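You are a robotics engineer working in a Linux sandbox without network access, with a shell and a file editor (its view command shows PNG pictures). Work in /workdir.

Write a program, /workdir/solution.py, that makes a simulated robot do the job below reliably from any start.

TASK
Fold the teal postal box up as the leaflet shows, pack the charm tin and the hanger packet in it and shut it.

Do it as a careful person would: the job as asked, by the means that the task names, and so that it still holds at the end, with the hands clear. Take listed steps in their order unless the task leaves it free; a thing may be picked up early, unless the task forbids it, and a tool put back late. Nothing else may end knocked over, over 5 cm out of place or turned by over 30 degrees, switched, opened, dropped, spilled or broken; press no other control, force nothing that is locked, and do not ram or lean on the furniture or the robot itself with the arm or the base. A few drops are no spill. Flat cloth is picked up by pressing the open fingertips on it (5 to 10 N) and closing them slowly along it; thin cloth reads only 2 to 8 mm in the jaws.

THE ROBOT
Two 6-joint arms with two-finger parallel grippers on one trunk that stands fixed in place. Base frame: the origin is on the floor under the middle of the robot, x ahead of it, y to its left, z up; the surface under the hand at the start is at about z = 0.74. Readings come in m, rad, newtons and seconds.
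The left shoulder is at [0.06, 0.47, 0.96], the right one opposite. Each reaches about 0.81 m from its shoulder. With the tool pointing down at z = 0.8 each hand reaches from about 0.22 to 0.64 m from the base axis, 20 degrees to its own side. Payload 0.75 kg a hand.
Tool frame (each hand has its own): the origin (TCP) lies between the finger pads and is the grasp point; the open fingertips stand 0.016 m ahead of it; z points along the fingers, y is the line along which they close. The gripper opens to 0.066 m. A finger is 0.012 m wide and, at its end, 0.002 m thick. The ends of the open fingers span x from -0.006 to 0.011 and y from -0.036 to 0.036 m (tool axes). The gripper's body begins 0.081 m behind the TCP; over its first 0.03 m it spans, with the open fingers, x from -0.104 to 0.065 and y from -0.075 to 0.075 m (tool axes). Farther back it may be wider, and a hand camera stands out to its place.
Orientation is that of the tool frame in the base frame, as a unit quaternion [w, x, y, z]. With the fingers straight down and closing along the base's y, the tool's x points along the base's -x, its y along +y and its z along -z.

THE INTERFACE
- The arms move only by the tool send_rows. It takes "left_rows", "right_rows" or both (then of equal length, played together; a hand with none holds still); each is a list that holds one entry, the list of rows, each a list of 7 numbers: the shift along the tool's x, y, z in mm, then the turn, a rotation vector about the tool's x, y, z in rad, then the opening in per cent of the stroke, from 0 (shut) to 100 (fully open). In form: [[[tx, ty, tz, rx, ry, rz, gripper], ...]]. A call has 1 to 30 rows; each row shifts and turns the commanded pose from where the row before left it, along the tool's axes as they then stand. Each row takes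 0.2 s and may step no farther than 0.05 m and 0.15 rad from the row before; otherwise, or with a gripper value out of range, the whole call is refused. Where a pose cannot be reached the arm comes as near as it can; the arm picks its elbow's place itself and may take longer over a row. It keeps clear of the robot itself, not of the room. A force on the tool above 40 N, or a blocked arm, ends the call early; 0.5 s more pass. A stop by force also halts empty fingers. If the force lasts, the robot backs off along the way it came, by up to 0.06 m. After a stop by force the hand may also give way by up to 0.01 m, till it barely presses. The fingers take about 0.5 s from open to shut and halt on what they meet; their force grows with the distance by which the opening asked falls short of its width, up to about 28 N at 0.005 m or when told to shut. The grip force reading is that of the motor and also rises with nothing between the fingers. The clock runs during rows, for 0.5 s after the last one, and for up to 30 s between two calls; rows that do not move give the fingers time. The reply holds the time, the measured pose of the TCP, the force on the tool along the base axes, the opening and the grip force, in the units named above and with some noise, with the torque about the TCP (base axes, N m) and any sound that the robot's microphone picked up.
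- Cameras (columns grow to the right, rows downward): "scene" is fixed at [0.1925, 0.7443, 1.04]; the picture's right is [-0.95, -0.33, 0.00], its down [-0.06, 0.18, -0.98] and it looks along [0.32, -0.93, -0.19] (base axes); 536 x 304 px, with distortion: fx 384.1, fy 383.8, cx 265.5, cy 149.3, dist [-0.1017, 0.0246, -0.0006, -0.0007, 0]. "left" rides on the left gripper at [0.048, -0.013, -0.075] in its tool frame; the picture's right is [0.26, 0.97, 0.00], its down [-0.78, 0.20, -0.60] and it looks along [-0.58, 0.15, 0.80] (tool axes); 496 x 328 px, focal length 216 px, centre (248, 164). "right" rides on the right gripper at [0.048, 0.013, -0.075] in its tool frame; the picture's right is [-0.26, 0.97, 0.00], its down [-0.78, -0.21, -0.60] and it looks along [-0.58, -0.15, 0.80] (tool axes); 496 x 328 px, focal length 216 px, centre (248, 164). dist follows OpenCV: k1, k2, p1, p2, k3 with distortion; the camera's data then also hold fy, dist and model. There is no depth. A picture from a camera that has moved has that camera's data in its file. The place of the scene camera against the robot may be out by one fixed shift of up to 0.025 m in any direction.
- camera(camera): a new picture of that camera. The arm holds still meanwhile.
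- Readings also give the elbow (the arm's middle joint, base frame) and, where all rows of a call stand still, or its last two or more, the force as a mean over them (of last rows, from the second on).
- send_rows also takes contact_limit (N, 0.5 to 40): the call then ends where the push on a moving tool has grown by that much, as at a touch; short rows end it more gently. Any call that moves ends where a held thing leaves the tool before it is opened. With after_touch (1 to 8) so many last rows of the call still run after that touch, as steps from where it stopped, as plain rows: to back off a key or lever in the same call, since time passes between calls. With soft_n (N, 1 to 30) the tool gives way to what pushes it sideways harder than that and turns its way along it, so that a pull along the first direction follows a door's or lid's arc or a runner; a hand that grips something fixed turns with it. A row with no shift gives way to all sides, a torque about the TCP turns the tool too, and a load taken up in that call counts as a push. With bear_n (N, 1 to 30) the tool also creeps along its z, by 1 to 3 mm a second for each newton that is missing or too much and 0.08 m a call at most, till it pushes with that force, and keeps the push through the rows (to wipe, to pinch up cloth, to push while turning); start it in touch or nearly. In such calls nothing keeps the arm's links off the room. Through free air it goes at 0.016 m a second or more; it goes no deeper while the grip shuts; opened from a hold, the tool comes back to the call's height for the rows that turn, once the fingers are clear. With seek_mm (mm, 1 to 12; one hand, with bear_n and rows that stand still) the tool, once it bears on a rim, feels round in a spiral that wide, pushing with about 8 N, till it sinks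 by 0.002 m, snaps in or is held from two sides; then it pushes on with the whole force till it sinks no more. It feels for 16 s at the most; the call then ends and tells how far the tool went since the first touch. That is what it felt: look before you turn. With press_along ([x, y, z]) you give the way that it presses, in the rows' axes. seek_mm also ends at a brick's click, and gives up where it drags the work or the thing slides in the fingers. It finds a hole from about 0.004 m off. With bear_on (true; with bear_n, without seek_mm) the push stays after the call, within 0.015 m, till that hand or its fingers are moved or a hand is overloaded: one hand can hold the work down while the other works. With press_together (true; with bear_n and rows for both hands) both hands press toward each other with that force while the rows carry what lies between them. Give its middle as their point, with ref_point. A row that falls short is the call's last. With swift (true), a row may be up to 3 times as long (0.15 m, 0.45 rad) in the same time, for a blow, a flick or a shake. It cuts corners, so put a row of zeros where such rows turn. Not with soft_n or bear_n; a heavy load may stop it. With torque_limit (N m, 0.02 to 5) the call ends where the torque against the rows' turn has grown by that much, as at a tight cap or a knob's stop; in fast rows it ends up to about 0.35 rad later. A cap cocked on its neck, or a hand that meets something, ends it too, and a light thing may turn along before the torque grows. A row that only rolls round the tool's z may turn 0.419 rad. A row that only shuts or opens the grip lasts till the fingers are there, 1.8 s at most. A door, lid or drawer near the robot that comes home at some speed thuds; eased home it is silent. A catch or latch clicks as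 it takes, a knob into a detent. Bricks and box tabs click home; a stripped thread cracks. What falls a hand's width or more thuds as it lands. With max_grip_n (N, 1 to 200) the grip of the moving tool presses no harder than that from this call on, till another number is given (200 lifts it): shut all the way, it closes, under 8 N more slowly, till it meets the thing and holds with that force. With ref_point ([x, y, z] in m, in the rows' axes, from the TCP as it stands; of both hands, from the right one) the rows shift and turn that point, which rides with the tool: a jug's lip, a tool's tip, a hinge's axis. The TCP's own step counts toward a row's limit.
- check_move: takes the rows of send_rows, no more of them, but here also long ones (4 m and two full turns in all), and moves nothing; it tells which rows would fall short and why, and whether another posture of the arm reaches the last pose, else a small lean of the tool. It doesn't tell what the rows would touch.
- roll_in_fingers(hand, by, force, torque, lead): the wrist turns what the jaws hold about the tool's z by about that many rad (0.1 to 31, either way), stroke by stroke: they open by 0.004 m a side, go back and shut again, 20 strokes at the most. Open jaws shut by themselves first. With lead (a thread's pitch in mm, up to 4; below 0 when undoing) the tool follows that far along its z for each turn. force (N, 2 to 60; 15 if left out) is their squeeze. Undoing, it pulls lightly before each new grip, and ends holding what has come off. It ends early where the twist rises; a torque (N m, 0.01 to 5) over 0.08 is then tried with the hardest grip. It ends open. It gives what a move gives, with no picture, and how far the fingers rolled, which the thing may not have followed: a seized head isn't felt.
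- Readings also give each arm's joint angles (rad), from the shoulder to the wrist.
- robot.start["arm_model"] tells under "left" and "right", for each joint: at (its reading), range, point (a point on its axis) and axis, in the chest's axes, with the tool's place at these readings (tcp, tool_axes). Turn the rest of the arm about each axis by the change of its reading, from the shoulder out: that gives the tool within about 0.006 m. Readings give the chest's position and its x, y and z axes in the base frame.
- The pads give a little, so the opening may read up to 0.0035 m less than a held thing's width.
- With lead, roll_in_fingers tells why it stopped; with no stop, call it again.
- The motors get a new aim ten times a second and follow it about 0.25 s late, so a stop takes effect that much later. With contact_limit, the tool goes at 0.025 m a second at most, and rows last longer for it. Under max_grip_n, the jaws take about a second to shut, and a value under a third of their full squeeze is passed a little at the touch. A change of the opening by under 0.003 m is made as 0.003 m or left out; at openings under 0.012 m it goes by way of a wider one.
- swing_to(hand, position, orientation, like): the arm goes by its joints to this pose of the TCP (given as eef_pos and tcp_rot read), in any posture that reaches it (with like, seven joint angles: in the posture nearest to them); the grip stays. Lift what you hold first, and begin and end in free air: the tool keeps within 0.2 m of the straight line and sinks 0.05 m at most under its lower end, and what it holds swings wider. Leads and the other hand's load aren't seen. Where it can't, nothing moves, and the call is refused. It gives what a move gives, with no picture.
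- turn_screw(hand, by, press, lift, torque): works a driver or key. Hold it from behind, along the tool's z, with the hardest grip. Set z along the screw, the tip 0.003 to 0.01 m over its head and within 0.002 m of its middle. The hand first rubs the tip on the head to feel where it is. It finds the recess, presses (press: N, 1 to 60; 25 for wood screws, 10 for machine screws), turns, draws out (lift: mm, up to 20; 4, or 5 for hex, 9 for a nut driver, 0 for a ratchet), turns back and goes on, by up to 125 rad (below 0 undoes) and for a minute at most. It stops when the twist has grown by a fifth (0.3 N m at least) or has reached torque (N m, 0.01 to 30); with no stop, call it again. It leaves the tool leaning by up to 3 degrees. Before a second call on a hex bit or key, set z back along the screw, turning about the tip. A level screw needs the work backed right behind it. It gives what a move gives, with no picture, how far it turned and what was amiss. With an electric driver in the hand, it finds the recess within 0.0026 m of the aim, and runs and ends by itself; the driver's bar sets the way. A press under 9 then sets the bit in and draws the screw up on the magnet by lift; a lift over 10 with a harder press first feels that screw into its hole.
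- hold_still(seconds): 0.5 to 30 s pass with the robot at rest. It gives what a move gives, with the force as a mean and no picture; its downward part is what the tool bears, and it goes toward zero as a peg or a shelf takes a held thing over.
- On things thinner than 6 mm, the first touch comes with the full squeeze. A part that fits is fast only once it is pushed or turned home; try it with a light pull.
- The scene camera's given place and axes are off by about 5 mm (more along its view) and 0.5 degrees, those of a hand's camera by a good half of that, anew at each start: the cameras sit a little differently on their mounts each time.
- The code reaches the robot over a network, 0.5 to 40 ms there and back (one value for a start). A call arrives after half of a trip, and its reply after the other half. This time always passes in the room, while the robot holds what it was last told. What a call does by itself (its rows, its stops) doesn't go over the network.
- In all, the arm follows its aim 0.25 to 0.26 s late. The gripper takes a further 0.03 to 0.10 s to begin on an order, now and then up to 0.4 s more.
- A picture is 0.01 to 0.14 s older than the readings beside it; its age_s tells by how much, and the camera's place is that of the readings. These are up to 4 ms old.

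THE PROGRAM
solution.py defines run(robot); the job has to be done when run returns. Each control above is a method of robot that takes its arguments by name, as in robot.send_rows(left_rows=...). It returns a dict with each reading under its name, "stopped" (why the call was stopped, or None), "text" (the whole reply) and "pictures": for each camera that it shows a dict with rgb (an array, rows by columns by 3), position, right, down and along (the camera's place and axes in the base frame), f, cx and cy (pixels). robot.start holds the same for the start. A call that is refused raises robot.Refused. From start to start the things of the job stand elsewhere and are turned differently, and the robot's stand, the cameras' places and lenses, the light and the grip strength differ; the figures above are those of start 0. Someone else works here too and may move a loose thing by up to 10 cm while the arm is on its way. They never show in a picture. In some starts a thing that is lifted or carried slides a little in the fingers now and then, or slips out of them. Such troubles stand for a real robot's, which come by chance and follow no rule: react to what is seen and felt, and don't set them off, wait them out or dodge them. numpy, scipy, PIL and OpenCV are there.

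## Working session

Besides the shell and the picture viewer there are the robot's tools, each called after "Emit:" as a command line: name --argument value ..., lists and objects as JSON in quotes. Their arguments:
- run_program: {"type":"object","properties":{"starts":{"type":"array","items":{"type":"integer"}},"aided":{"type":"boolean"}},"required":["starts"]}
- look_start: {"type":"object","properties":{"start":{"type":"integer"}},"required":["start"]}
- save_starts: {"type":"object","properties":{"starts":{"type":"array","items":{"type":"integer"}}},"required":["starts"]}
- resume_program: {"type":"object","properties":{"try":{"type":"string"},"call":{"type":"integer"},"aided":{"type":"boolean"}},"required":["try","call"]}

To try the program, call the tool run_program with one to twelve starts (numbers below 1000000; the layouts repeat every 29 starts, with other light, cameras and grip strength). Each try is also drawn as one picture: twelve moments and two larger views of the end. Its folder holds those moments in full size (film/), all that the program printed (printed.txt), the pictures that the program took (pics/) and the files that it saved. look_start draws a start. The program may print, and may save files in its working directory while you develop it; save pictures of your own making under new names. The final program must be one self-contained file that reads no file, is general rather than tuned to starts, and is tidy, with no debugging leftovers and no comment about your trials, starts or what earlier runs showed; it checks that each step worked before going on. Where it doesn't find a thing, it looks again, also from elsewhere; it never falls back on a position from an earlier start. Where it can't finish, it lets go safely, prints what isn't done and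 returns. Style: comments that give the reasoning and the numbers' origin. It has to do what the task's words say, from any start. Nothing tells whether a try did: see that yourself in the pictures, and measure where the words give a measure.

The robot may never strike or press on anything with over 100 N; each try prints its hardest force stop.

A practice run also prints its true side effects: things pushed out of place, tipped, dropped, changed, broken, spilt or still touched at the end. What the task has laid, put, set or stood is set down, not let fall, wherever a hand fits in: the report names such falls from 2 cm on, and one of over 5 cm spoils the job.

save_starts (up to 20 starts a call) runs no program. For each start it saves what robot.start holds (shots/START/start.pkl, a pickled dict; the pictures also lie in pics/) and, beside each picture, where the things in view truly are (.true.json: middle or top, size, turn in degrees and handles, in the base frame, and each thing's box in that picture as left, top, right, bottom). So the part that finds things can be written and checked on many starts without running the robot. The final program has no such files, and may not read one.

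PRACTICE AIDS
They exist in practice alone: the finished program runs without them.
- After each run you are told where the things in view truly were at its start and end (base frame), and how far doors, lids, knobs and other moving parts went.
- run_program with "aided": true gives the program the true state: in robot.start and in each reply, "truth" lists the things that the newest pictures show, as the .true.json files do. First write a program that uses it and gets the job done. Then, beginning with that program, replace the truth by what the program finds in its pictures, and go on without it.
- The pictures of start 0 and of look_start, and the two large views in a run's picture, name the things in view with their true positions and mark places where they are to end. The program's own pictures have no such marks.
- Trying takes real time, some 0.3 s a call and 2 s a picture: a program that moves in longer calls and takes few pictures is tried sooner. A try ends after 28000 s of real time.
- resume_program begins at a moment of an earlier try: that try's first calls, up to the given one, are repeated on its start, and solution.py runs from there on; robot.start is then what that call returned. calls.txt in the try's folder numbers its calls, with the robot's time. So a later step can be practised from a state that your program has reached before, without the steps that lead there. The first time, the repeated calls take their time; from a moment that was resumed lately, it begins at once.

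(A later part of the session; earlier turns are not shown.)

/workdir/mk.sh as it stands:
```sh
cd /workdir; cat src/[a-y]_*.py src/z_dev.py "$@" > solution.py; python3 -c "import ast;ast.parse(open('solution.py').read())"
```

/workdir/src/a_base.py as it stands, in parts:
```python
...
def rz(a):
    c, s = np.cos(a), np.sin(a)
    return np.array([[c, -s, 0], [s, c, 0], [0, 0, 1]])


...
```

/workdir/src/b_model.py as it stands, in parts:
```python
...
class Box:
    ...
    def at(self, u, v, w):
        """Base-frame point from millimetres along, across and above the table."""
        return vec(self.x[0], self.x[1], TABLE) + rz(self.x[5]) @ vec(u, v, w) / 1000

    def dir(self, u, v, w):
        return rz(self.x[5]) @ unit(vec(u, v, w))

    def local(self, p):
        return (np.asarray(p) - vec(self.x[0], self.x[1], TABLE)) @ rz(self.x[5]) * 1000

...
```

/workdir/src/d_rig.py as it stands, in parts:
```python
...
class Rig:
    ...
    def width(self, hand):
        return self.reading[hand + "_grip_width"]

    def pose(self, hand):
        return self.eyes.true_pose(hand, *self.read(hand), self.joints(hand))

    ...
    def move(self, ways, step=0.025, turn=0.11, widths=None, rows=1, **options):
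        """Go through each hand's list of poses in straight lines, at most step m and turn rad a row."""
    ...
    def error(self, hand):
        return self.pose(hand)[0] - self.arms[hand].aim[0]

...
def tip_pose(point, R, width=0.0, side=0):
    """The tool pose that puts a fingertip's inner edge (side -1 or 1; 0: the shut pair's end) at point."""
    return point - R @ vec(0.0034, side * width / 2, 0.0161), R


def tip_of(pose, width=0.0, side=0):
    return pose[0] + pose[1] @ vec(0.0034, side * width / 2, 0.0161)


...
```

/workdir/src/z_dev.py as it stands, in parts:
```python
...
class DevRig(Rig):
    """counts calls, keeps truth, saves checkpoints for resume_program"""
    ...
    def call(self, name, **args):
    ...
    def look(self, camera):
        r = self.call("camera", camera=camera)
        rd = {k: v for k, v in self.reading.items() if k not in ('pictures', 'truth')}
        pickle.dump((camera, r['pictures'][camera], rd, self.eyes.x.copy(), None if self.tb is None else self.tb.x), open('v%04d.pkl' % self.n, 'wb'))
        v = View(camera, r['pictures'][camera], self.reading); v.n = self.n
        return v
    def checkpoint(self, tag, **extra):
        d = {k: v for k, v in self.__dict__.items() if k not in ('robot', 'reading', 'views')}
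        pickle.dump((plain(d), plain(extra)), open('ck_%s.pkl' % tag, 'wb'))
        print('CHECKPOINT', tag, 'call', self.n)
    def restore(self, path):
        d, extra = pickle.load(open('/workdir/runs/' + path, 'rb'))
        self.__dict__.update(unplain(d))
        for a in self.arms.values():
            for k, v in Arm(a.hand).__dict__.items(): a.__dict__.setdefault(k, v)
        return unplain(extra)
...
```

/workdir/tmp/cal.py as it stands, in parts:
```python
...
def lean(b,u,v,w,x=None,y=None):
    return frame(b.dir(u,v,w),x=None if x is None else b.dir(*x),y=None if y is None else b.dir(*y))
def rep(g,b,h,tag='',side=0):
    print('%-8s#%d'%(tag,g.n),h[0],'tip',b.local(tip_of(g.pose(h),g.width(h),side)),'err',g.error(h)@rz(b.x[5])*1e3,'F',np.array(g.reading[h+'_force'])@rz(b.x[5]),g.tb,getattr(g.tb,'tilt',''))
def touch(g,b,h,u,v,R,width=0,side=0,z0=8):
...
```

Emit:
resume_program --try "008_start10" --call 36 --aided true

```text
start 10: the program ran to its end; ended at 108 s after 84 calls; force stops 0; side effects: postal box is still touched; picture: runs/012_start10/film.png
truly, at the start (base frame, m): teal postal box middle [0.332, -0.012, 0.741], turned -106.0 degrees; charm tin middle [0.35, 0.272, 0.748], turned -37.0 degrees; teal postal box inside top [0.333, -0.012, 0.743], turned -106.0 degrees; hanger packet middle [0.331, -0.245, 0.748], turned -1.0 degrees; teal postal box left side middle [0.358, 0.081, 0.741], turned to 0.0 degrees (shut 90.0, open 0.0); teal postal box left front ear middle [0.285, 0.101, 0.741], turned to -0.0 degrees (shut 90.0, open 0.0); teal postal box right back ear middle [0.376, -0.124, 0.741], turned to 0.0 degrees (shut 90.0, open 0.0); teal postal box left back ear middle [0.428, 0.061, 0.741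], turned to 0.0 degrees (shut 90.0, open 0.0); teal postal box right lid wing middle [0.448, -0.133, 0.741], turned to 0.0 degrees (shut 90.0, open 0.0); teal postal box front wall middle [0.261, 0.008, 0.741], turned to -0.0 degrees (shut 90.0, open 0.0); teal postal box right side middle [0.306, -0.104, 0.741], turned to 0.0 degrees (shut 90.0, open 0.0); teal postal box wall top middle [0.239, 0.014, 0.741], turned to -0.0 degrees (shut 90.0, open 0.0); teal postal box inner wall middle [0.217, 0.02, 0.741], turned to 0.0 degrees (shut 90.0, open 0.0); teal postal box back wall middle [0.403, -0.032, 0.741], turned to -0.0 degrees (shut 90.0, open 0.0); teal postal box lid middle [0.469, -0.05, 0.741], turned to -0.0 degrees (shut 90.0, open 0.0); teal postal box left lid wing middle [0.494, 0.032, 0.741], turned to 0.0 degrees (shut 90.0, open 0.0)
truly, at the end (base frame, m): teal postal box middle [0.334, -0.008, 0.741], turned -104.0 degrees; charm tin middle [0.35, 0.272, 0.748], turned -37.0 degrees; teal postal box inside top [0.336, -0.009, 0.743], turned -104.0 degrees; hanger packet middle [0.331, -0.245, 0.748], turned -1.0 degrees; teal postal box right side middle [0.31, -0.101, 0.742], turned to 0.0 degrees (shut 90.0, open 0.0); teal postal box left side middle [0.358, 0.085, 0.742], turned to 0.1 degrees (shut 90.0, open 0.0); teal postal box right back ear middle [0.381, -0.119, 0.742], turned to 0.0 degrees (shut 90.0, open 0.0); teal postal box left back ear middle [0.429, 0.066, 0.742], turned to 0.0 degrees (shut 90.0, open 0.0); teal postal box right front ear middle [0.238, -0.083, 0.742], turned to 0.0 degrees (shut 90.0, open 0.0); teal postal box left front ear middle [0.285, 0.103, 0.742], turned to 0.0 degrees (shut 90.0, open 0.0);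 teal postal box back wall middle [0.405, -0.027, 0.741], turned to -0.0 degrees (shut 90.0, open 0.0); teal postal box front wall middle [0.263, 0.01, 0.742], turned to 0.0 degrees (shut 90.0, open 0.0); teal postal box wall top middle [0.24, 0.016, 0.742], turned to -0.0 degrees (shut 90.0, open 0.0); teal postal box inner wall middle [0.219, 0.021, 0.742], turned to -0.0 degrees (shut 90.0, open 0.0); teal postal box left lid wing middle [0.495, 0.039, 0.742], turned to 0.0 degrees (shut 90.0, open 0.0); teal postal box right lid wing middle [0.453, -0.127, 0.741], turned to -0.0 degrees (shut 90.0, open 0.0)
truly, parts that move: teal postal box left side turns from 90 (shut) to 0 (open) degrees: 0 at the start, 0 to 0.1 on the way, 0.1 at the end; teal postal box left front ear turns from 90 (shut) to 0 (open) degrees: -0 at the start, -0 to -0 on the way, 0 at the end; teal postal box right back ear turns from 90 (shut) to 0 (open) degrees: 0 at the start, 0 to 0 on the way, 0 at the end; teal postal box left back ear turns from 90 (shut) to 0 (open) degrees: 0 at the start, 0 to 0 on the way, 0 at the end; teal postal box right lid wing turns from 90 (shut) to 0 (open) degrees: 0 at the start, 0 to 0 on the way, -0 at the end; teal postal box front wall turns from 90 (shut) to 0 (open) degrees: -0 at the start, -0 to -0 on the way, 0 at the end; teal postal box right side turns from 90 (shut) to 0 (open) degrees: 0 at the start, 0 to 9.3 on the way, 0 at the end; teal postal box wall top turns from 90 (shut) to 0 (open) degrees: -0 at the start, -0 to -0 on the way, -0 at the end
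push    #46 l tip [-44.6   0.    5.2] err [ 0.5  0.  -0.2] F [ 5.5 11.5  4.2] (0.3320 -0.0120 -106.0)  0
CHECKPOINT hold call 46
touch   #57 r tip [120.7   0.7   1. ] err [-2.2  0.7  3.7] F [ 2.4 -0.5  8.1] (0.3320 -0.0120 -106.0)  0
4 in #59 [120.4   0.9   0.9] [14.7 -4.2  6.8] side 0.0 [-0.5 -3.9  1.4] 0
4 in #61 [115.2   2.1   1.2] [10.2 -2.8  3.4] side 0.0 [-0.5 -3.9  1.4] 0
4 in #63 [114.6   2.2   1. ] [19.  -4.2 10.4] side -0.0 [-0.5 -3.9  1.4] 0
4 in #65 [114.2   2.4   1.1] [22.3 -5.6 12.2] side -0.0 [-1.5 -4.2  1.4] 0
4 up #67 [112.9   3.8   1.4] [ 9.8 -1.8 -0.5] side 0.5 [-2.7 -3.5  1.4] 0
4 up #69 [112.6   4.4   1.9] [14.6 -2.7 -2.8] side 1.1 [-3.  -2.5  1.4] 0
4 up #71 [112.5   4.4   2.4] [12.8 -1.4 -4.2] side 1.8 [-3.  -2.5  1.4] 0
4 up #73 [111.9   4.6   3.6] [15.2 -2.6 -3.9] side 3.8 [-3.  -2.5  1.4] 0
4 up #75 [111.8   4.7   3.8] [11.6 -1.1 -4.8] side 4.1 [-3.  -2.5  1.4] 0
4 up #77 [112.1   4.6   4.9] [12.1 -1.2 -6.1] side 5.7 [-4.  -2.8  1.4] 0
4 up #79 [111.7   4.9   6.2] [ 9.6 -1.2 -8.4] side 7.6 [-4.  -2.8  1.4] 0
4 up #81 [111.3   4.9   7.3] [ 7.6 -0.  -9. ] side 9.3 [-4.  -2.8  1.4] 0
4 off #83 [124.    0.6  14. ] [-7.7  2.4 -6.4] side -0.0 [-4.  -2.8  1.4] 0
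touch   #94 r tip [121.9   0.1   1.2] err [-1.  -0.1  3.8] F [ 4.3 -0.7 11.2] (0.3330 -0.0090 -105.0)  0
12 in #96 [118.4   1.    1.5] [ 8.8 -2.7  3.7] side -0.0 [-4.  -2.8  1.4] 0
12 in #98 [115.6   1.5   1.4] [ 9.6 -2.6  4.7] side -0.0 [-4.  -2.8  1.4] 0
12 in #100 [113.    0.9   1.3] [12.6 -4.4  5.1] side -0.0 [-4.  -2.8  1.4] 0
12 in #102 [111.7   1.4   1.4] [20.5 -5.7 11.3] side -0.0 [-4.  -2.8  1.4] 0
12 up #104 [111.4   2.3   1.7] [13.9 -4.1 -1.8] side 0.7 [-4.  -2.8  1.4] 0
12 up #106 [111.2   3.1   1.8] [ 2.6  0.7 -3.6] side 0.9 [-4.2 -1.8  1.4] 0
12 up #108 [111.    3.2   2. ] [ 4.3  0.5 -5.5] side 1.1 [-4.2 -1.8  1.4] 0
12 up #110 [110.9   3.3   2.1] [ 4.3 -0.1 -7. ] side 1.3 [-4.2 -1.8  1.4] 0
12 up #112 [111.    3.1   2.6] [ 7.1 -1.4 -8.8] side 1.9 [-5.2 -2.1  1.4] 0
12 up #114 [110.9   3.2   3.2] [ 6.  -0.2 -8.8] side 2.8 [-5.2 -2.1  1.4] 0
12 up #116 [110.7   3.2   4.6] [  6.8  -0.1 -11.3] side 4.9 [-5.2 -2.1  1.4] 0
12 up #118 [110.6   3.3   7.4] [  5.4   0.1 -11.6] side 8.9 [-5.2 -2.1  1.4] 0
12 off #120 [123.4   0.6  16.1] [-11.8   3.8  -6.5] side 0.0 [-5.2 -2.1  1.4] 0
```

```bash
cd /workdir; cat > tmp/e.py <<'EOF'
def run(robot):
    g=DevRig(robot)
    e=g.restore('012_start10/ck_hold.pkl');b,zl=e['b'],e['zl']
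    L,Rr=g.arms['left'],g.arms['right']
    RR=lambda deg:lean(b,-np.tan(np.radians(deg)),0,-1,x=(0,-1,0))
    side=1 if (RR(5)[:,1]@b.dir(1,0,0))>0 else -1
    g.move({'right':tip_pose(b.at(123,0,40),RR(6),0.066,side)},widths={'right':0.066})
    zr=touch(g,b,'right',123,0,RR(6),0.066,side);rep(g,b,'right','touch',side)
    def P(th,r=39,deg=6): return tip_pose(b.at(75.5+r*np.cos(np.radians(th)),0,zr+r*np.sin(np.radians(th))),RR(deg),0.066,side)
    def say(tag):
        g.look('right');print(tag,'#%d'%g.n,b.local(tip_of(g.pose('right'),g.width('right'),side)),g.error('right')@rz(b.x[5])*1e3,np.array(g.reading['right_force'])@rz(b.x[5]),'side %.1f'%g.tb['sideR'],b.local(g.tb.x[:3]),g.tb.tilt)
    g.move({'right':P(0,36)},step=0.003);say('in')
    Rr.push=b.dir(-1,0,0)*4
    g.move({'right':P(0,36)},rows=2);say('load')
    for th in [5,10,20,30,40,50]:
        a=np.radians(th)
        Rr.push=b.dir(-np.cos(a),0,-np.sin(a))*4
        g.move({'right':P(th,36,6+th*0.4)},step=0.004);say('up%d'%th)
    Rr.push=0*Z
    g.move({'right':P(45,55,26)},rows=2);say('free')
    g.call('hold_still',seconds=5);say('wait')
    g.checkpoint('up',zr=zr,**e)
    for top in (70,90,110,130):
        th0=max(g.tb['sideR']-15,8)
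        g.move({'right':[P(th0,55,26),P(th0,32,26)]},step=0.01)
        g.move({'right':[P(t,32,26) for t in np.linspace(th0,top,8)]},step=0.01);say('push%d'%top)
        g.move({'right':[P(t,32,26) for t in np.linspace(top,th0,8)]+[P(th0,55,26)]},step=0.01);say('free')
        g.call('hold_still',seconds=5);say('wait')
EOF
sh mk.sh tmp/cal.py tmp/e.py
```

```text
(no output)
```

Emit:
resume_program --try "012_start10" --call 46 --aided true

```text
start 10: the program ran to its end; ended at 139 s after 58 calls; force stops 0; side effects: postal box is still touched; picture: runs/013_start10/film.png
truly, at the start (base frame, m): teal postal box middle [0.332, -0.012, 0.741], turned -106.0 degrees; charm tin middle [0.35, 0.272, 0.748], turned -37.0 degrees; teal postal box inside top [0.333, -0.012, 0.743], turned -106.0 degrees; hanger packet middle [0.331, -0.245, 0.748], turned -1.0 degrees; teal postal box left side middle [0.358, 0.081, 0.741], turned to 0.0 degrees (shut 90.0, open 0.0); teal postal box left front ear middle [0.285, 0.101, 0.741], turned to -0.0 degrees (shut 90.0, open 0.0); teal postal box right back ear middle [0.376, -0.124, 0.741], turned to 0.0 degrees (shut 90.0, open 0.0); teal postal box left back ear middle [0.428, 0.061, 0.741], turned to 0.0 degrees (shut 90.0, open 0.0); teal postal box right lid wing middle [0.448, -0.133, 0.741], turned to 0.0 degrees (shut 90.0, open 0.0); teal postal box front wall middle [0.261, 0.008, 0.741], turned to -0.0 degrees (shut 90.0, open 0.0); teal postal box right side middle [0.306, -0.104, 0.741], turned to 0.0 degrees (shut 90.0, open 0.0); teal postal box wall top middle [0.239, 0.014, 0.741], turned to -0.0 degrees (shut 90.0, open 0.0); teal postal box inner wall middle [0.217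, 0.02, 0.741], turned to 0.0 degrees (shut 90.0, open 0.0); teal postal box back wall middle [0.403, -0.032, 0.741], turned to -0.0 degrees (shut 90.0, open 0.0); teal postal box lid middle [0.469, -0.05, 0.741], turned to -0.0 degrees (shut 90.0, open 0.0); teal postal box left lid wing middle [0.494, 0.032, 0.741], turned to 0.0 degrees (shut 90.0, open 0.0)
truly, at the end (base frame, m): teal postal box middle [0.331, -0.01, 0.741], turned -106.0 degrees; charm tin middle [0.35, 0.272, 0.748], turned -37.0 degrees; teal postal box inside top [0.333, -0.01, 0.743], turned -106.0 degrees; hanger packet middle [0.331, -0.245, 0.748], turned -1.0 degrees; teal postal box right side middle [0.305, -0.102, 0.741], turned to -0.0 degrees (shut 90.0, open 0.0); teal postal box left side middle [0.357, 0.083, 0.742], turned to 0.9 degrees (shut 90.0, open 0.0); teal postal box right back ear middle [0.375, -0.122, 0.742], turned to 0.0 degrees (shut 90.0, open 0.0); teal postal box left back ear middle [0.427, 0.063, 0.742], turned to 0.0 degrees (shut 90.0, open 0.0); teal postal box left front ear middle [0.285, 0.103, 0.742], turned to 0.0 degrees (shut 90.0, open 0.0); teal postal box back wall middle [0.402, -0.03, 0.742], turned to 0.0 degrees (shut 90.0, open 0.0); teal postal box right front ear middle [0.233, -0.082, 0.742], turned to 0.0 degrees (shut 90.0, open 0.0); teal postal box front wall middle [0.26, 0.01, 0.742], turned to 0.1 degrees (shut 90.0, open 0.0); teal postal box wall top middle [0.238, 0.016, 0.742], turned to -0.0 degrees (shut 90.0, open 0.0); teal postal box inner wall middle [0.216, 0.023, 0.742], turned to -0.0 degrees (shut 90.0, open 0.0); teal postal box right lid wing middle [0.447, -0.132, 0.742], turned to -0.0 degrees (shut 90.0,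 open 0.0); teal postal box left lid wing middle [0.493, 0.034, 0.742], turned to 0.0 degrees (shut 90.0, open 0.0)
truly, parts that move: teal postal box left side turns from 90 (shut) to 0 (open) degrees: 0 at the start, 0 to 0.9 on the way, 0.9 at the end; teal postal box left front ear turns from 90 (shut) to 0 (open) degrees: -0 at the start, -0 to -0 on the way, 0 at the end; teal postal box right back ear turns from 90 (shut) to 0 (open) degrees: 0 at the start, 0 to 0 on the way, 0 at the end; teal postal box left back ear turns from 90 (shut) to 0 (open) degrees: 0 at the start, 0 to 0 on the way, 0 at the end; teal postal box right lid wing turns from 90 (shut) to 0 (open) degrees: 0 at the start, 0 to 0 on the way, -0 at the end; teal postal box front wall turns from 90 (shut) to 0 (open) degrees: -0 at the start, -0 to 0.1 on the way, 0.1 at the end; teal postal box right side turns from 90 (shut) to 0 (open) degrees: 0 at the start, 0 to 13 on the way, -0 at the end; teal postal box wall top turns from 90 (shut) to 0 (open) degrees: -0 at the start, -0 to -0 on the way, -0 at the end
touch   #56 r tip [121.5   1.4   1. ] err [-1.3  1.2  2.3] F [ 3.2 -1.5  6.5] (0.3320 -0.0120 -106.0)  0
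in #58 [118.1   2.3   1.1] [ 6.4  2.6 -0.3] [19.3 -5.6 12.8] side 0.0 [-0.5 -3.9  1.4] 0
load #60 [114.5   3.    1. ] [ 2.8  3.1 -0.2] [16.9 -3.9  7.5] side 0.0 [-1.5 -4.2  1.4] 0
up5 #62 [114.3   3.    1.9] [ 2.7  2.9 -2.6] [-9.   4.  -9.5] side 1.0 [-1.8 -3.2  1.4] 0
up10 #64 [114.2   2.8   3.8] [ 3.   2.7 -3.8] [-9.1  5.5 -8.5] side 4.1 [-1.5 -4.2  1.4] 0
up20 #66 [113.4   2.5   8.6] [ 3.7  2.5 -5.1] [ -9.5   5.2 -10.6] side 10.5 [-1.5 -4.2  1.4] 0
up30 #68 [112.8   2.3  12.7] [ 5.6  2.4 -6.9] [ -8.1   5.3 -10.2] side 13.0 [-1.5 -4.2  1.4] 1
up40 #70 [102.1   0.8  24.1] [-0.9  0.6  0.1] [-11.5   3.5  -6.8] side 0.1 [-2.5 -4.5  1.4] 0
up50 #72 [97.1 -1.9 27.8] [-1.6 -2.2 -0.8] [-11.2   3.6  -7.2] side 0.1 [-2.5 -4.5  1.4] 0
free #74 [111.8   0.7  41.1] [-2.3  0.5  1.5] [-10.5   3.1  -7.5] side 0.1 [-2.5 -4.5  1.4] 0
wait #76 [111.8   0.7  41.1] [-2.3  0.5  1.5] [-10.5   3.1  -7.5] side 0.1 [-2.5 -4.5  1.4] 0
CHECKPOINT up call 76
push70 #79 [86.5  0.6 29.9] [ 0.2  0.5 -1. ] [11.  -2.9  2.8] side 0.1 [-2.5 -4.5  1.4] 0
free #81 [128.7  -0.6   9.4] [-1.1 -0.7  0.9] [-10.2   4.3  -7.1] side -0.0 [-2.5 -4.5  1.4] 0
wait #83 [128.7  -0.6   9.4] [-1.1 -0.7  0.9] [-10.2   4.3  -7.1] side -0.0 [-2.5 -4.5  1.4] 0
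push90 #86 [75.4  0.3 31.7] [-0.   0.2 -1.2] [10.7 -3.8  2.6] side -0.0 [-2.5 -4.5  1.4] 0
free #88 [128.3  -0.9   9. ] [-1.6 -1.1  0.5] [-10.4   4.6  -7.8] side -0.0 [-2.5 -4.5  1.4] 0
wait #90 [128.3  -0.9   9. ] [-1.6 -1.1  0.5] [-10.4   4.6  -7.8] side -0.0 [-2.5 -4.5  1.4] 0
push110 #93 [65.9 -0.3 30. ] [ 1.3 -0.3 -1.1] [ 9.6 -2.9  3. ] side -0.0 [-2.5 -4.5  1.4] 0
free #95 [128.6  -0.8  10. ] [-1.1 -1.   1.5] [-10.2   4.2  -7.1] side -0.0 [-2.5 -4.5  1.4] 0
wait #97 [128.6  -0.8  10. ] [-1.1 -1.   1.5] [-10.2   4.2  -7.1] side -0.0 [-2.5 -4.5  1.4] 0
push130 #100 [56.   0.4 24.5] [ 1.   0.4 -1.1] [10.4 -2.7  2.8] side -0.0 [-2.5 -4.5  1.4] 0
free #102 [128.8  -0.5   9.2] [-1.  -0.6  0.6] [-9.8  4.2 -8.3] side -0.0 [-2.5 -4.5  1.4] 0
wait #104 [128.8  -0.5   9.2] [-1.  -0.6  0.6] [-9.8  4.2 -8.3] side -0.0 [-2.5 -4.5  1.4] 0
```

```bash
cd /workdir; cat > tmp/e.py <<'EOF'
def run(robot):
    g=DevRig(robot)
    b=g.restore('008_start10/ck_cal.pkl')['b']
    L,Rr=g.arms['left'],g.arms['right']
    RL=lean(b,0.9,0,-1,x=(0,-1,0))
    g.move({'left':tip_pose(b.at(10,15,40),RL)},widths={'left':0})
    zl=touch(g,b,'left',10,15,RL,z0=11)
    L.push=-Z*22+b.dir(1,0,0)*3
    g.move({'left':tip_pose(b.at(10,15,zl),RL)},rows=3);rep(g,b,'left','push')
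    RR=lambda deg:lean(b,-np.tan(np.radians(deg)),0,-1,x=(0,-1,0))
    side=1 if (RR(5)[:,1]@b.dir(1,0,0))>0 else -1
    W=0.04
    g.move({'right':tip_pose(b.at(123,0,40),RR(8),W,side)},widths={'right':W})
    W=g.width('right')
    zr=touch(g,b,'right',123,0,RR(8),W,side);rep(g,b,'right','touch',side)
    g.checkpoint('hold',b=b,zl=zl,zr=zr)
    def P(th,r=39,deg=8): return tip_pose(b.at(75.5+r*np.cos(np.radians(th)),0,zr+r*np.sin(np.radians(th))),RR(deg),W,side)
    def say(tag):
        g.look('right');print(tag,'#%d'%g.n,b.local(tip_of(g.pose('right'),g.width('right'),side)),g.error('right')@rz(b.x[5])*1e3,np.array(g.reading['right_force'])@rz(b.x[5]),'side %.1f'%g.tb['sideR'],b.local(g.tb.x[:3]),g.tb.tilt)
    g.move({'right':P(0,36)},step=0.003);say('in')
    Rr.push=b.dir(-1,0,0)*9;L.push=-Z*22+b.dir(1,0,0)*6
    g.move({'right':P(0,36),'left':L.aim},rows=2);say('load')
    for th in [5,10,15,20,25,30,40,50,60,70]:
        a=np.radians(th)
        Rr.push=b.dir(-np.cos(a),0,-np.sin(a))*9*min(1,(80-th)/50)+b.dir(-np.sin(a),0,np.cos(a))*min(2,th/10)
        g.move({'right':P(th,36,8+th*0.3)},step=0.004);say('up%d'%th)
    Rr.push=0*Z
    g.checkpoint('up',b=b,zl=zl,zr=zr)
    g.move({'right':[P(45,40,26),P(30,55,26)]},step=0.005);say('free')
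    g.call('hold_still',seconds=5);say('wait')
    if g.tb['sideR']<12: return
    for top in (90,110,130):
        th0=max(g.tb['sideR']-15,8)
        g.move({'right':[P(th0,55,26),P(th0,32,26)]},step=0.01)
        g.move({'right':[P(t,32,26) for t in np.linspace(th0,top,8)]},step=0.01);say('push%d'%top)
        g.move({'right':[P(t,32,26) for t in np.linspace(top,th0,8)]+[P(th0,55,26)]},step=0.01);say('free')
        g.call('hold_still',seconds=5);say('wait')
EOF
sh mk.sh tmp/cal.py tmp/e.py
```

```text
(no output)
```

Emit:
resume_program --try "008_start10" --call 36 --aided true

```text
start 10: the program ran to its end; ended at 94 s after 47 calls; force stops 0; side effects: postal box is still touched; picture: runs/014_start10/film.png
truly, at the start (base frame, m): teal postal box middle [0.332, -0.012, 0.741], turned -106.0 degrees; charm tin middle [0.35, 0.272, 0.748], turned -37.0 degrees; teal postal box inside top [0.333, -0.012, 0.743], turned -106.0 degrees; hanger packet middle [0.331, -0.245, 0.748], turned -1.0 degrees; teal postal box left side middle [0.358, 0.081, 0.741], turned to 0.0 degrees (shut 90.0, open 0.0); teal postal box left front ear middle [0.285, 0.101, 0.741], turned to -0.0 degrees (shut 90.0, open 0.0); teal postal box right back ear middle [0.376, -0.124, 0.741], turned to 0.0 degrees (shut 90.0, open 0.0); teal postal box left back ear middle [0.428, 0.061, 0.741], turned to 0.0 degrees (shut 90.0, open 0.0); teal postal box right lid wing middle [0.448, -0.133, 0.741], turned to 0.0 degrees (shut 90.0, open 0.0); teal postal box front wall middle [0.261, 0.008, 0.741], turned to -0.0 degrees (shut 90.0, open 0.0); teal postal box right side middle [0.306, -0.104, 0.741], turned to 0.0 degrees (shut 90.0, open 0.0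); teal postal box wall top middle [0.239, 0.014, 0.741], turned to -0.0 degrees (shut 90.0, open 0.0); teal postal box inner wall middle [0.217, 0.02, 0.741], turned to 0.0 degrees (shut 90.0, open 0.0); teal postal box back wall middle [0.403, -0.032, 0.741], turned to -0.0 degrees (shut 90.0, open 0.0); teal postal box lid middle [0.469, -0.05, 0.741], turned to -0.0 degrees (shut 90.0, open 0.0); teal postal box left lid wing middle [0.494, 0.032, 0.741], turned to 0.0 degrees (shut 90.0, open 0.0)
truly, at the end (base frame, m): teal postal box middle [0.331, -0.008, 0.741], turned -106.0 degrees; charm tin middle [0.35, 0.272, 0.748], turned -37.0 degrees; teal postal box inside top [0.333, -0.009, 0.743], turned -106.0 degrees; hanger packet middle [0.331, -0.245, 0.748], turned -1.0 degrees; teal postal box right side middle [0.305, -0.101, 0.743], turned to 5.6 degrees (shut 90.0, open 0.0); teal postal box back wall middle [0.402, -0.028, 0.742], turned to 0.0 degrees (shut 90.0, open 0.0); teal postal box right back ear middle [0.375, -0.12, 0.743], turned to 0.0 degrees (shut 90.0, open 0.0); teal postal box front wall middle [0.26, 0.012, 0.742], turned to 0.0 degrees (shut 90.0, open 0.0); teal postal box right front ear middle [0.233, -0.08, 0.743], turned to 0.0 degrees (shut 90.0, open 0.0); teal postal box left side middle [0.357, 0.084, 0.742], turned to 0.0 degrees (shut 90.0, open 0.0); teal postal box left back ear middle [0.427, 0.064, 0.742], turned to 0.0 degrees (shut 90.0, open 0.0); teal postal box wall top middle [0.238, 0.018, 0.742], turned to -0.0 degrees (shut 90.0, open 0.0); teal postal box lid middle [0.468, -0.047, 0.742], turned to -0.0 degrees (shut 90.0, open 0.0); teal postal box left front ear middle [0.285, 0.104, 0.742], turned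 to 0.0 degrees (shut 90.0, open 0.0); teal postal box inner wall middle [0.216, 0.024, 0.742], turned to -0.0 degrees (shut 90.0, open 0.0); teal postal box right lid wing middle [0.447, -0.13, 0.742], turned to -0.0 degrees (shut 90.0, open 0.0)
truly, parts that move: teal postal box left side turns from 90 (shut) to 0 (open) degrees: 0 at the start, 0 to 0 on the way, 0 at the end; teal postal box left front ear turns from 90 (shut) to 0 (open) degrees: -0 at the start, -0 to -0 on the way, 0 at the end; teal postal box right back ear turns from 90 (shut) to 0 (open) degrees: 0 at the start, 0 to 0 on the way, 0 at the end; teal postal box left back ear turns from 90 (shut) to 0 (open) degrees: 0 at the start, 0 to 0 on the way, 0 at the end; teal postal box right lid wing turns from 90 (shut) to 0 (open) degrees: 0 at the start, 0 to 0 on the way, -0 at the end; teal postal box front wall turns from 90 (shut) to 0 (open) degrees: -0 at the start, -0 to -0 on the way, 0 at the end; teal postal box right side turns from 90 (shut) to 0 (open) degrees: 0 at the start, 0 to 21.2 on the way, 5.6 at the end; teal postal box wall top turns from 90 (shut) to 0 (open) degrees: -0 at the start, -0 to -0 on the way, -0 at the end
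push    #45 l tip [ 8.3 15.1  5.5] err [-1.4  0.1 -0.3] F [ 3.1  1.8 14.6] (0.3310 -0.0100 -106.0)  0
touch   #55 r tip [122.2   1.4   0.9] err [-1.   1.3  3.5] F [ 5.1 -0.9 11.1] (0.3310 -0.0100 -106.0)  0
CHECKPOINT hold call 55
in #57 [116.9   2.5   1.2] [4.8 2.7 0.2] [14.7 -4.   9.2] side 0.0 [-2.5 -4.5  1.4] 0
load #59 [112.7   2.8   1.2] [0.4 2.9 0.4] [18.6 -3.7  7. ] side -0.0 [-2.5 -4.5  1.4] 0
up5 #61 [111.7   2.5   2.4] [-0.5  2.5 -1.5] [ -5.6   4.8 -10.4] side 1.7 [-3.4 -4.7  1.4] 0
up10 #63 [111.6   2.6   5.4] [-0.2  2.7 -1.7] [ -6.7   4.8 -10.4] side 6.2 [-3.4 -4.7  1.4] 0
up15 #65 [111.4   2.7   7.9] [ 0.3  2.7 -2.2] [ -5.8   4.4 -10.6] side 10.3 [-4.4 -5.   1.4] 0
up20 #67 [110.8   2.6  10.1] [ 0.6  2.6 -2.9] [ -6.7   5.  -10.6] side 13.3 [-4.4 -5.   1.4] 0
up25 #69 [109.8   2.6  12.8] [ 0.7  2.7 -3.2] [ -5.9   5.  -10.4] side 17.8 [-4.4 -5.   1.4] 0
up30 #71 [109.4   2.6  15.2] [ 1.8  2.7 -3.5] [-6.3  5.1 -9.1] side 21.2 [-4.4 -5.   1.4] 0
up40 #73 [96.9  0.1 27.5] [-5.8 -0.   3.7] [-10.3   4.9  -6.8] side 5.6 [-4.4 -5.   1.4] 0
up50 #75 [94.4 -1.3 31. ] [-4.1 -1.4  2.7] [-12.9   3.7  -6.2] side 5.6 [-4.4 -5.   1.4] 0
up60 #77 [90.8 -0.3 33.6] [-2.6 -0.5  1.7] [-10.7   3.3  -7. ] side 5.6 [-4.4 -5.   1.4] 0
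up70 #79 [85.3 -0.3 37. ] [-2.5 -0.4  2.3] [-10.5   3.3  -7.5] side 5.6 [-4.4 -5.   1.4] 0
CHECKPOINT up call 79
free #81 [121.1   0.4  29.9] [-1.8  0.3  1.6] [-10.8   5.2  -6.6] side 5.6 [-4.4 -5.   1.4] 0
wait #83 [121.1   0.4  29.9] [-1.8  0.3  1.6] [-10.8   5.2  -6.6] side 5.6 [-4.4 -5.   1.4] 0
```

```bash
cd /workdir; cat > tmp/e.py <<'EOF'
def run(robot):
    g=DevRig(robot)
    e=g.restore('014_start10/ck_up.pkl');b,zl,zr=e['b'],e['zl'],e['zr']
    L,Rr=g.arms['left'],g.arms['right']
    RR=lambda deg:lean(b,-np.tan(np.radians(deg)),0,-1,x=(0,-1,0))
    side=1 if (RR(5)[:,1]@b.dir(1,0,0))>0 else -1
    W=g.width('right')
    L.push=-Z*15+b.dir(1,0,0)*2
    def P(th,r=39,deg=8): return tip_pose(b.at(72.5+r*np.cos(np.radians(th)),0,zr+r*np.sin(np.radians(th))),RR(deg),W,side)
    def say(tag):
        g.look('right');print(tag,'#%d'%g.n,b.local(tip_of(g.pose('right'),g.width('right'),side)),g.error('right')@rz(b.x[5])*1e3,np.array(g.reading['right_force'])@rz(b.x[5]),'side %.1f'%g.tb['sideR'],b.local(g.tb.x[:3]),g.tb.tilt)
    g.move({'right':P(30,55,35),'left':L.aim});g.move({'right':P(1.5,48,35)},step=0.005);say('out')
    g.move({'right':P(1.5,32,35)},step=0.003);say('in')
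    for th in [10,20,30,40,50,60]:
        g.move({'right':P(th,32,35)},step=0.004);say('up%d'%th)
    g.move({'right':[P(20,32,35),P(10,50,35)]},step=0.005);say('free')
    g.call('hold_still',seconds=5);say('wait')
    if g.tb['sideR']<12: return
    for top in (80,100,120):
        th0=max(g.tb['sideR']-20,8)
        g.move({'right':[P(th0,55,35),P(th0,32,35)]},step=0.01)
        g.move({'right':[P(t,32,35) for t in np.linspace(th0,top,8)]},step=0.01);say('push%d'%top)
        g.move({'right':[P(t,32,35) for t in np.linspace(top,th0,8)]+[P(th0,55,35)]},step=0.01);say('free')
        g.call('hold_still',seconds=20);say('wait')
    g.look('scene');g.look('left')
    g.checkpoint('up',**e)
EOF
sh mk.sh tmp/cal.py tmp/e.py
```

```text
(no output)
```

Emit:
resume_program --try "014_start10" --call 79 --aided true

```text
start 10: the program ran to its end; ended at 185 s after 44 calls; force stops 0; side effects: postal box is still touched; picture: runs/015_start10/film.png
truly, at the start (base frame, m): teal postal box middle [0.332, -0.012, 0.741], turned -106.0 degrees; charm tin middle [0.35, 0.272, 0.748], turned -37.0 degrees; teal postal box inside top [0.333, -0.012, 0.743], turned -106.0 degrees; hanger packet middle [0.331, -0.245, 0.748], turned -1.0 degrees; teal postal box left side middle [0.358, 0.081, 0.741], turned to 0.0 degrees (shut 90.0, open 0.0); teal postal box left front ear middle [0.285, 0.101, 0.741], turned to -0.0 degrees (shut 90.0, open 0.0); teal postal box right back ear middle [0.376, -0.124, 0.741], turned to 0.0 degrees (shut 90.0, open 0.0); teal postal box left back ear middle [0.428, 0.061, 0.741], turned to 0.0 degrees (shut 90.0, open 0.0); teal postal box right lid wing middle [0.448, -0.133, 0.741], turned to 0.0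 degrees (shut 90.0, open 0.0); teal postal box front wall middle [0.261, 0.008, 0.741], turned to -0.0 degrees (shut 90.0, open 0.0); teal postal box right side middle [0.306, -0.104, 0.741], turned to 0.0 degrees (shut 90.0, open 0.0); teal postal box wall top middle [0.239, 0.014, 0.741], turned to -0.0 degrees (shut 90.0, open 0.0); teal postal box inner wall middle [0.217, 0.02, 0.741], turned to 0.0 degrees (shut 90.0, open 0.0); teal postal box back wall middle [0.403, -0.032, 0.741], turned to -0.0 degrees (shut 90.0, open 0.0); teal postal box lid middle [0.469, -0.05, 0.741], turned to -0.0 degrees (shut 90.0, open 0.0); teal postal box left lid wing middle [0.494, 0.032, 0.741], turned to 0.0 degrees (shut 90.0, open 0.0)
truly, at the end (base frame, m): teal postal box middle [0.331, -0.008, 0.741], turned -106.0 degrees; charm tin middle [0.35, 0.272, 0.748], turned -37.0 degrees; teal postal box inside top [0.333, -0.008, 0.743], turned -106.0 degrees; hanger packet middle [0.331, -0.245, 0.748], turned -1.0 degrees; teal postal box right side middle [0.307, -0.091, 0.758], turned to 59.2 degrees (shut 90.0, open 0.0); teal postal box back wall middle [0.402, -0.028, 0.741], turned to 0.0 degrees (shut 90.0, open 0.0); teal postal box right back ear middle [0.378, -0.111, 0.758], turned to 0.0 degrees (shut 90.0, open 0.0); teal postal box front wall middle [0.26, 0.012, 0.742], turned to 0.0 degrees (shut 90.0, open 0.0); teal postal box right front ear middle [0.235, -0.071, 0.758], turned to 0.0 degrees (shut 90.0, open 0.0); teal postal box left side middle [0.357, 0.085, 0.742], turned to 0.0 degrees (shut 90.0, open 0.0); teal postal box left back ear middle [0.427, 0.065, 0.742], turned to 0.0 degrees (shut 90.0, open 0.0); teal postal box wall top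 middle [0.238, 0.019, 0.742], turned to -0.0 degrees (shut 90.0, open 0.0); teal postal box lid middle [0.468, -0.046, 0.741], turned to -0.0 degrees (shut 90.0, open 0.0); teal postal box left front ear middle [0.285, 0.105, 0.742], turned to 0.0 degrees (shut 90.0, open 0.0); teal postal box inner wall middle [0.216, 0.025, 0.742], turned to -0.0 degrees (shut 90.0, open 0.0); teal postal box right lid wing middle [0.447, -0.13, 0.741], turned to 0.0 degrees (shut 90.0, open 0.0)
truly, parts that move: teal postal box left side turns from 90 (shut) to 0 (open) degrees: 0 at the start, 0 to 0 on the way, 0 at the end; teal postal box left front ear turns from 90 (shut) to 0 (open) degrees: -0 at the start, -0 to -0 on the way, 0 at the end; teal postal box right back ear turns from 90 (shut) to 0 (open) degrees: 0 at the start, 0 to 0 on the way, 0 at the end; teal postal box left back ear turns from 90 (shut) to 0 (open) degrees: 0 at the start, 0 to 0 on the way, 0 at the end; teal postal box right lid wing turns from 90 (shut) to 0 (open) degrees: 0 at the start, 0 to 0 on the way, 0 at the end; teal postal box front wall turns from 90 (shut) to 0 (open) degrees: -0 at the start, -0 to -0 on the way, 0 at the end; teal postal box right side turns from 90 (shut) to 0 (open) degrees: 0 at the start, 0 to 118.6 on the way, 59.2 at the end; teal postal box wall top turns from 90 (shut) to 0 (open) degrees: -0 at the start, -0 to -0 on the way, -0 at the end
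out #82 [121.3   2.    2.1] [ 0.7  1.8 -0.1] [ 7.2 -3.2  8.8] side 5.6 [-4.4 -5.   1.4] 0
in #84 [108.7   4.4   2.4] [4.1 4.5 0.8] [18.1 -4.6 14. ] side 6.5 [-4.4 -5.   1.4] 0
up10 #86 [108.1   4.5   3.4] [ 3.9  4.5 -2.9] [ 3.   2.2 -6.9] side 9.1 [-4.4 -5.   1.4] 0
up20 #88 [107.3   4.3   8.1] [ 4.3  4.4 -3.6] [ 2.3  2.3 -8. ] side 16.3 [-4.4 -5.   1.4] 0
up30 #90 [106.    4.4  11.8] [ 5.1  4.5 -4.9] [ 1.7  3.6 -6.4] side 22.0 [-4.4 -5.   1.4] 0
up40 #92 [103.4   4.7  16.7] [ 5.8  4.8 -4.5] [ 3.1  2.  -7.9] side 30.1 [-4.4 -5.   1.4] 0
up50 #94 [100.7   4.7  20.8] [ 7.   4.9 -4.5] [ 5.3  1.4 -5.6] side 37.9 [-4.4 -5.   1.4] 0
up60 #96 [94.3  4.7 25.4] [ 5.3  4.7 -3. ] [ 3.8  1.7 -6.8] side 50.4 [-4.4 -5.   1.4] 0
free #98 [119.8   2.5  11.7] [-1.9  2.2  2.2] [-8.4  4.1 -8.3] side 24.3 [-4.4 -5.   1.4] 0
wait #100 [119.8   2.5  11.7] [-1.9  2.2  2.2] [-8.4  4.1 -8.3] side 24.3 [-4.4 -5.   1.4] 0
push80 #103 [82.6  2.  29.3] [ 4.2  2.  -2.9] [13.6 -3.2  7.1] side 71.0 [-4.4 -5.   1.4] 0
free #105 [124.4   2.7  11.2] [-2.4  2.5  2.7] [-8.3  3.2 -8.6] side 33.8 [-4.4 -5.   1.4] 0
wait #107 [124.4   2.7  11.2] [-2.4  2.5  2.7] [-8.3  3.2 -8.6] side 33.8 [-4.4 -5.   1.4] 0
push100 #110 [70.5  2.1 30.6] [ 3.5  2.2 -1.7] [13.5 -2.7  6.7] side 95.7 [-4.4 -5.   1.4] 0
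free #112 [123.6   3.   16.3] [-2.2  2.7  2.4] [-9.7  3.9 -8.4] side 47.0 [-4.4 -5.   1.4] 0
wait #114 [123.6   3.   16.3] [-2.2  2.7  2.4] [-9.7  3.9 -8.4] side 47.0 [-4.4 -5.   1.4] 0
push120 #117 [60.2  2.8 26.5] [ 3.5  2.8 -2. ] [11.8 -2.7  7.7] side 118.6 [-4.4 -5.   1.4] 0
free #119 [118.9   2.6  28.7] [-2.5  2.4  3. ] [-9.2  4.2 -7.8] side 59.2 [-4.4 -5.   1.4] 0
wait #121 [118.9   2.6  28.7] [-2.5  2.4  3. ] [-9.2  4.2 -7.8] side 59.2 [-4.4 -5.   1.4] 0
CHECKPOINT up call 123
```

```bash
cd /workdir
cat > tmp/e.py <<'EOF'
def run(robot):
    g=DevRig(robot)
    e=g.restore('015_start10/ck_up.pkl');b,zl,zr=e['b'],e['zl'],e['zr']
    b.x[:2]=b.at(-4,-1,0)[:2]
    L,Rr=g.arms['left'],g.arms['right']
    RR=lambda deg:lean(b,-np.tan(np.radians(deg)),0,-1,x=(0,-1,0))
    RL=lean(b,0.9,0,-1,x=(0,-1,0))
    L.push=0*Z
    g.move({'left':[tip_pose(b.at(12,15,20),RL),tip_pose(b.at(-25,0,20),RL),tip_pose(b.at(-25,0,zl),RL)]},step=0.01)
    L.push=-Z*12
    g.move({'left':L.aim,'right':Rr.aim},rows=3,widths={'right':0})
    def P(th,r=32,deg=30): return tip_pose(b.at(76.5,0,1.4)+b.dir(np.cos(np.radians(th)),0,np.sin(np.radians(th)))*r/1e3+b.dir(np.sin(np.radians(th)),0,-np.cos(np.radians(th)))*0.0035,RR(deg))
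    def say(tag):
        g.look('scene');g.look('right');print(tag,'#%d'%g.n,b.local(tip_of(g.pose('right'))),g.error('right')@rz(b.x[5])*1e3,np.array(g.reading['right_force'])@rz(b.x[5]),'side %.1f'%g.tb['sideR'],b.local(g.tb.x[:3]),g.tb.tilt)
    g.move({'right':[P(35,55),P(35)]},step=0.01)
    for top,wait in ((120,0),(120,0),(120,10),(120,30),(145,0),(165,0),(180,0),(190,0),(190,10)):
        th0=max(g.tb['sideR']-20,8)
        g.move({'right':[P(t) for t in np.linspace(th0,top,8)]},step=0.01)
        if wait: g.call('hold_still',seconds=wait)
        say('push%d %d'%(top,wait))
        g.move({'right':[P(t) for t in np.linspace(top,th0,8)]},step=0.01);say('free')
    g.look('scene');g.look('left')
    g.checkpoint('up',**e)
EOF
sh mk.sh tmp/cal.py tmp/e.py
```

```text
(no output)
```

Emit:
resume_program --try "015_start10" --call 123 --aided true

```text
start 10: the program ran to its end; ended at 284 s after 62 calls; force stops 1, the hardest at 40 N; side effects: postal box is still touched; picture: runs/016_start10/film.png
truly, at the start (base frame, m): teal postal box middle [0.332, -0.012, 0.741], turned -106.0 degrees; charm tin middle [0.35, 0.272, 0.748], turned -37.0 degrees; teal postal box inside top [0.333, -0.012, 0.743], turned -106.0 degrees; hanger packet middle [0.331, -0.245, 0.748], turned -1.0 degrees; teal postal box left side middle [0.358, 0.081, 0.741], turned to 0.0 degrees (shut 90.0, open 0.0); teal postal box left front ear middle [0.285, 0.101, 0.741], turned to -0.0 degrees (shut 90.0, open 0.0); teal postal box right back ear middle [0.376, -0.124, 0.741], turned to 0.0 degrees (shut 90.0, open 0.0); teal postal box left back ear middle [0.428, 0.061, 0.741], turned to 0.0 degrees (shut 90.0, open 0.0); teal postal box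 right lid wing middle [0.448, -0.133, 0.741], turned to 0.0 degrees (shut 90.0, open 0.0); teal postal box front wall middle [0.261, 0.008, 0.741], turned to -0.0 degrees (shut 90.0, open 0.0); teal postal box right side middle [0.306, -0.104, 0.741], turned to 0.0 degrees (shut 90.0, open 0.0); teal postal box wall top middle [0.239, 0.014, 0.741], turned to -0.0 degrees (shut 90.0, open 0.0); teal postal box inner wall middle [0.217, 0.02, 0.741], turned to 0.0 degrees (shut 90.0, open 0.0); teal postal box back wall middle [0.403, -0.032, 0.741], turned to -0.0 degrees (shut 90.0, open 0.0); teal postal box lid middle [0.469, -0.05, 0.741], turned to -0.0 degrees (shut 90.0, open 0.0); teal postal box left lid wing middle [0.494, 0.032, 0.741], turned to 0.0 degrees (shut 90.0, open 0.0)
truly, at the end (base frame, m): teal postal box middle [0.345, 0.02, 0.742], turned -106.0 degrees; charm tin middle [0.35, 0.272, 0.748], turned -37.0 degrees; teal postal box inside top [0.347, 0.02, 0.743], turned -106.0 degrees; hanger packet middle [0.331, -0.245, 0.748], turned -1.0 degrees; teal postal box right side middle [0.323, -0.054, 0.761], turned to 85.9 degrees (shut 90.0, open 0.0); teal postal box front wall middle [0.274, 0.041, 0.742], turned to 0.5 degrees (shut 90.0, open 0.0); teal postal box back wall middle [0.416, 0.0, 0.742], turned to -0.0 degrees (shut 90.0, open 0.0); teal postal box right back ear middle [0.389, -0.084, 0.76], turned to -25.7 degrees (shut 90.0, open 0.0); teal postal box left side middle [0.372, 0.113, 0.742], turned to 0.1 degrees (shut 90.0, open 0.0); teal postal box right front ear middle [0.251, -0.044, 0.76], turned to -25.7 degrees (shut 90.0, open 0.0); teal postal box wall top middle [0.253, 0.047, 0.742], turned to -0.0 degrees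 (shut 90.0, open 0.0); teal postal box left back ear middle [0.442, 0.092, 0.742], turned to 0.1 degrees (shut 90.0, open 0.0); teal postal box left front ear middle [0.3, 0.133, 0.742], turned to 0.1 degrees (shut 90.0, open 0.0); teal postal box inner wall middle [0.231, 0.054, 0.742], turned to -0.0 degrees (shut 90.0, open 0.0); teal postal box lid middle [0.482, -0.02, 0.742], turned to -0.0 degrees (shut 90.0, open 0.0); teal postal box left lid wing middle [0.508, 0.062, 0.742], turned to 0.0 degrees (shut 90.0, open 0.0)
truly, parts that move: teal postal box left side turns from 90 (shut) to 0 (open) degrees: 0 at the start, 0 to 0.1 on the way, 0.1 at the end; teal postal box left front ear turns from 90 (shut) to 0 (open) degrees: -0 at the start, -0 to 0.1 on the way, 0.1 at the end; teal postal box right back ear turns from 90 (shut) to 0 (open) degrees: 0 at the start, -43.5 to 0 on the way, -25.7 at the end; teal postal box left back ear turns from 90 (shut) to 0 (open) degrees: 0 at the start, 0 to 0.1 on the way, 0.1 at the end; teal postal box right lid wing turns from 90 (shut) to 0 (open) degrees: 0 at the start, 0 to 0 on the way, 0 at the end; teal postal box front wall turns from 90 (shut) to 0 (open) degrees: -0 at the start, -0 to 0.7 on the way, 0.5 at the end; teal postal box right side turns from 90 (shut) to 0 (open) degrees: 0 at the start, 0 to 151.1 on the way, 85.9 at the end; teal postal box wall top turns from 90 (shut) to 0 (open) degrees: -0 at the start, -0 to -0 on the way, -0 at the end
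push120 0 #129 [66.9  4.3 29.6] [ 3.3  4.2 -1.3] [11.6 -3.7  5.7] side 113.0 [-1.3 -4.3  1.4] 0
free #132 [101.4   1.3  20.2] [-2.   1.3  1.3] [-1.3  0.9  3.2] side 60.5 [-1.3 -4.3  1.4] 0
push120 0 #135 [66.7  3.9 29.4] [ 3.2  3.8 -1.4] [11.5 -3.6  6.4] side 113.4 [-1.3 -4.3  1.4] 0
free #138 [102.2   0.8  20.6] [-0.9  0.8  1.1] [-1.5  1.2  2.4] side 61.6 [-1.3 -4.3  1.4] 0
push120 10 #142 [66.1  3.4 29.6] [ 2.5  3.3 -1.3] [10.9 -4.1  5.2] side 115.9 [-1.3 -4.3  1.4] 0
free #145 [101.5   0.4  21.4] [-1.2  0.3  1.3] [-1.8  0.4  3.4] side 66.8 [-1.3 -4.3  1.4] 0
push120 30 #149 [67.2  4.3 29.7] [ 3.7  4.2 -1.2] [10.9 -4.   4.8] side 116.5 [-1.3 -4.3  1.4] 0
free #152 [99.3  0.4 23.8] [-1.6  0.4  1.4] [-1.5  0.7  2.8] side 67.7 [-1.3 -4.3  1.4] 0
push145 0 #155 [55.8  4.1 22.7] [3.6 4.1 0.1] [14.  -3.6 10.8] side 136.6 [-1.3 -4.3  1.4] 0
free #158 [99.4  1.4 24.1] [-1.3  1.3  1.3] [-1.7  0.2  3.4] side 72.6 [-1.3 -4.3  1.4] 0
push165 0 #161 [50.2  5.6 19.5] [3.8 5.5 6.3] [22.4 -4.8 23.2] side 145.7 [-3.8 -2.9  1.4] 0
free #164 [97.2  1.2 26.1] [-1.5  1.1  1.4] [-1.9  0.7  3. ] side 77.9 [-3.8 -2.9  1.4] 0
  #165 ['stopped in row 8 (right hand): the force on the tool passed its limit at 40 N (the readings are from after the stop); the commanded pose is now the me']
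push180 0 #167 [46.7  6.3 17.3] [0. 0. 0.] [-3.1  2.3  0.6] side 149.1 [-8.5 -1.1  1.4] 0
free #170 [98.6 -0.8 27.1] [ 2.1 -0.8  0.5] [-6.1  1.7 -7.4] side 82.8 [-8.5 -1.1  1.4] 0
push190 0 #173 [40.   3.2 14.5] [-3.9  3.1 14.9] [15.3 -2.9 24.1] side 151.1 [-17.5   1.6   1.4] 0
free #176 [94.9 -1.7 29.7] [ 0.7 -1.7  1.4] [-10.7   4.5  -7.3] side 85.9 [-17.5   1.6   1.4] 0
push190 10 #180 [48.3 -0.7  1.5] [ 3.8 -0.7  2.3] [13.1 -3.7 15.1] side 85.9 [-31.1   1.9   1.4] 0
free #183 [92.7 -0.7 30. ] [ 0.  -0.7  0.8] [-10.9   4.5  -8.4] side 85.9 [-31.1   1.9   1.4] 0
CHECKPOINT up call 185
```

```bash
cd /workdir
python3 - <<'EOF'
import json,glob,collections
for s in range(29):
    T={}
    for f in glob.glob(f'/workdir/shots/{s}/pics/*.true.json'):
        for t in json.load(open(f))['things']: T[t['name']]=t
    o=[(n,t.get('centre'),t.get('yaw'),t.get('size')) for n,t in T.items() if not n.startswith('teal postal box') and n not in('charm tin','hanger packet')]
    print(s,[x for x in o if 'leaf' in x[0] or 'card' in x[0]],[(x[0],x[1][:2]) for x in o if not('leaf' in x[0] or 'card' in x[0]) and x[1] and abs(x[1][1])<0.45][:4])
EOF
```

```text
0 [] []
1 [('box leaflet', [0.496, 0.39, 0.873], -50.0, [0.42, 0.193, 0.265])] []
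2 [] []
3 [] []
4 [] []
5 [] []
6 [] []
7 [('box leaflet', [0.732, -0.099, 0.873], -85.0, [0.42, 0.193, 0.265])] []
8 [] []
9 [] []
10 [] []
11 [] []
12 [] []
13 [] []
14 [] []
15 [] []
16 [] []
17 [] []
18 [] []
19 [] []
20 [] []
21 [] []
22 [] []
23 [] []
24 [] []
25 [] []
26 [] []
27 [] []
28 [] []
```

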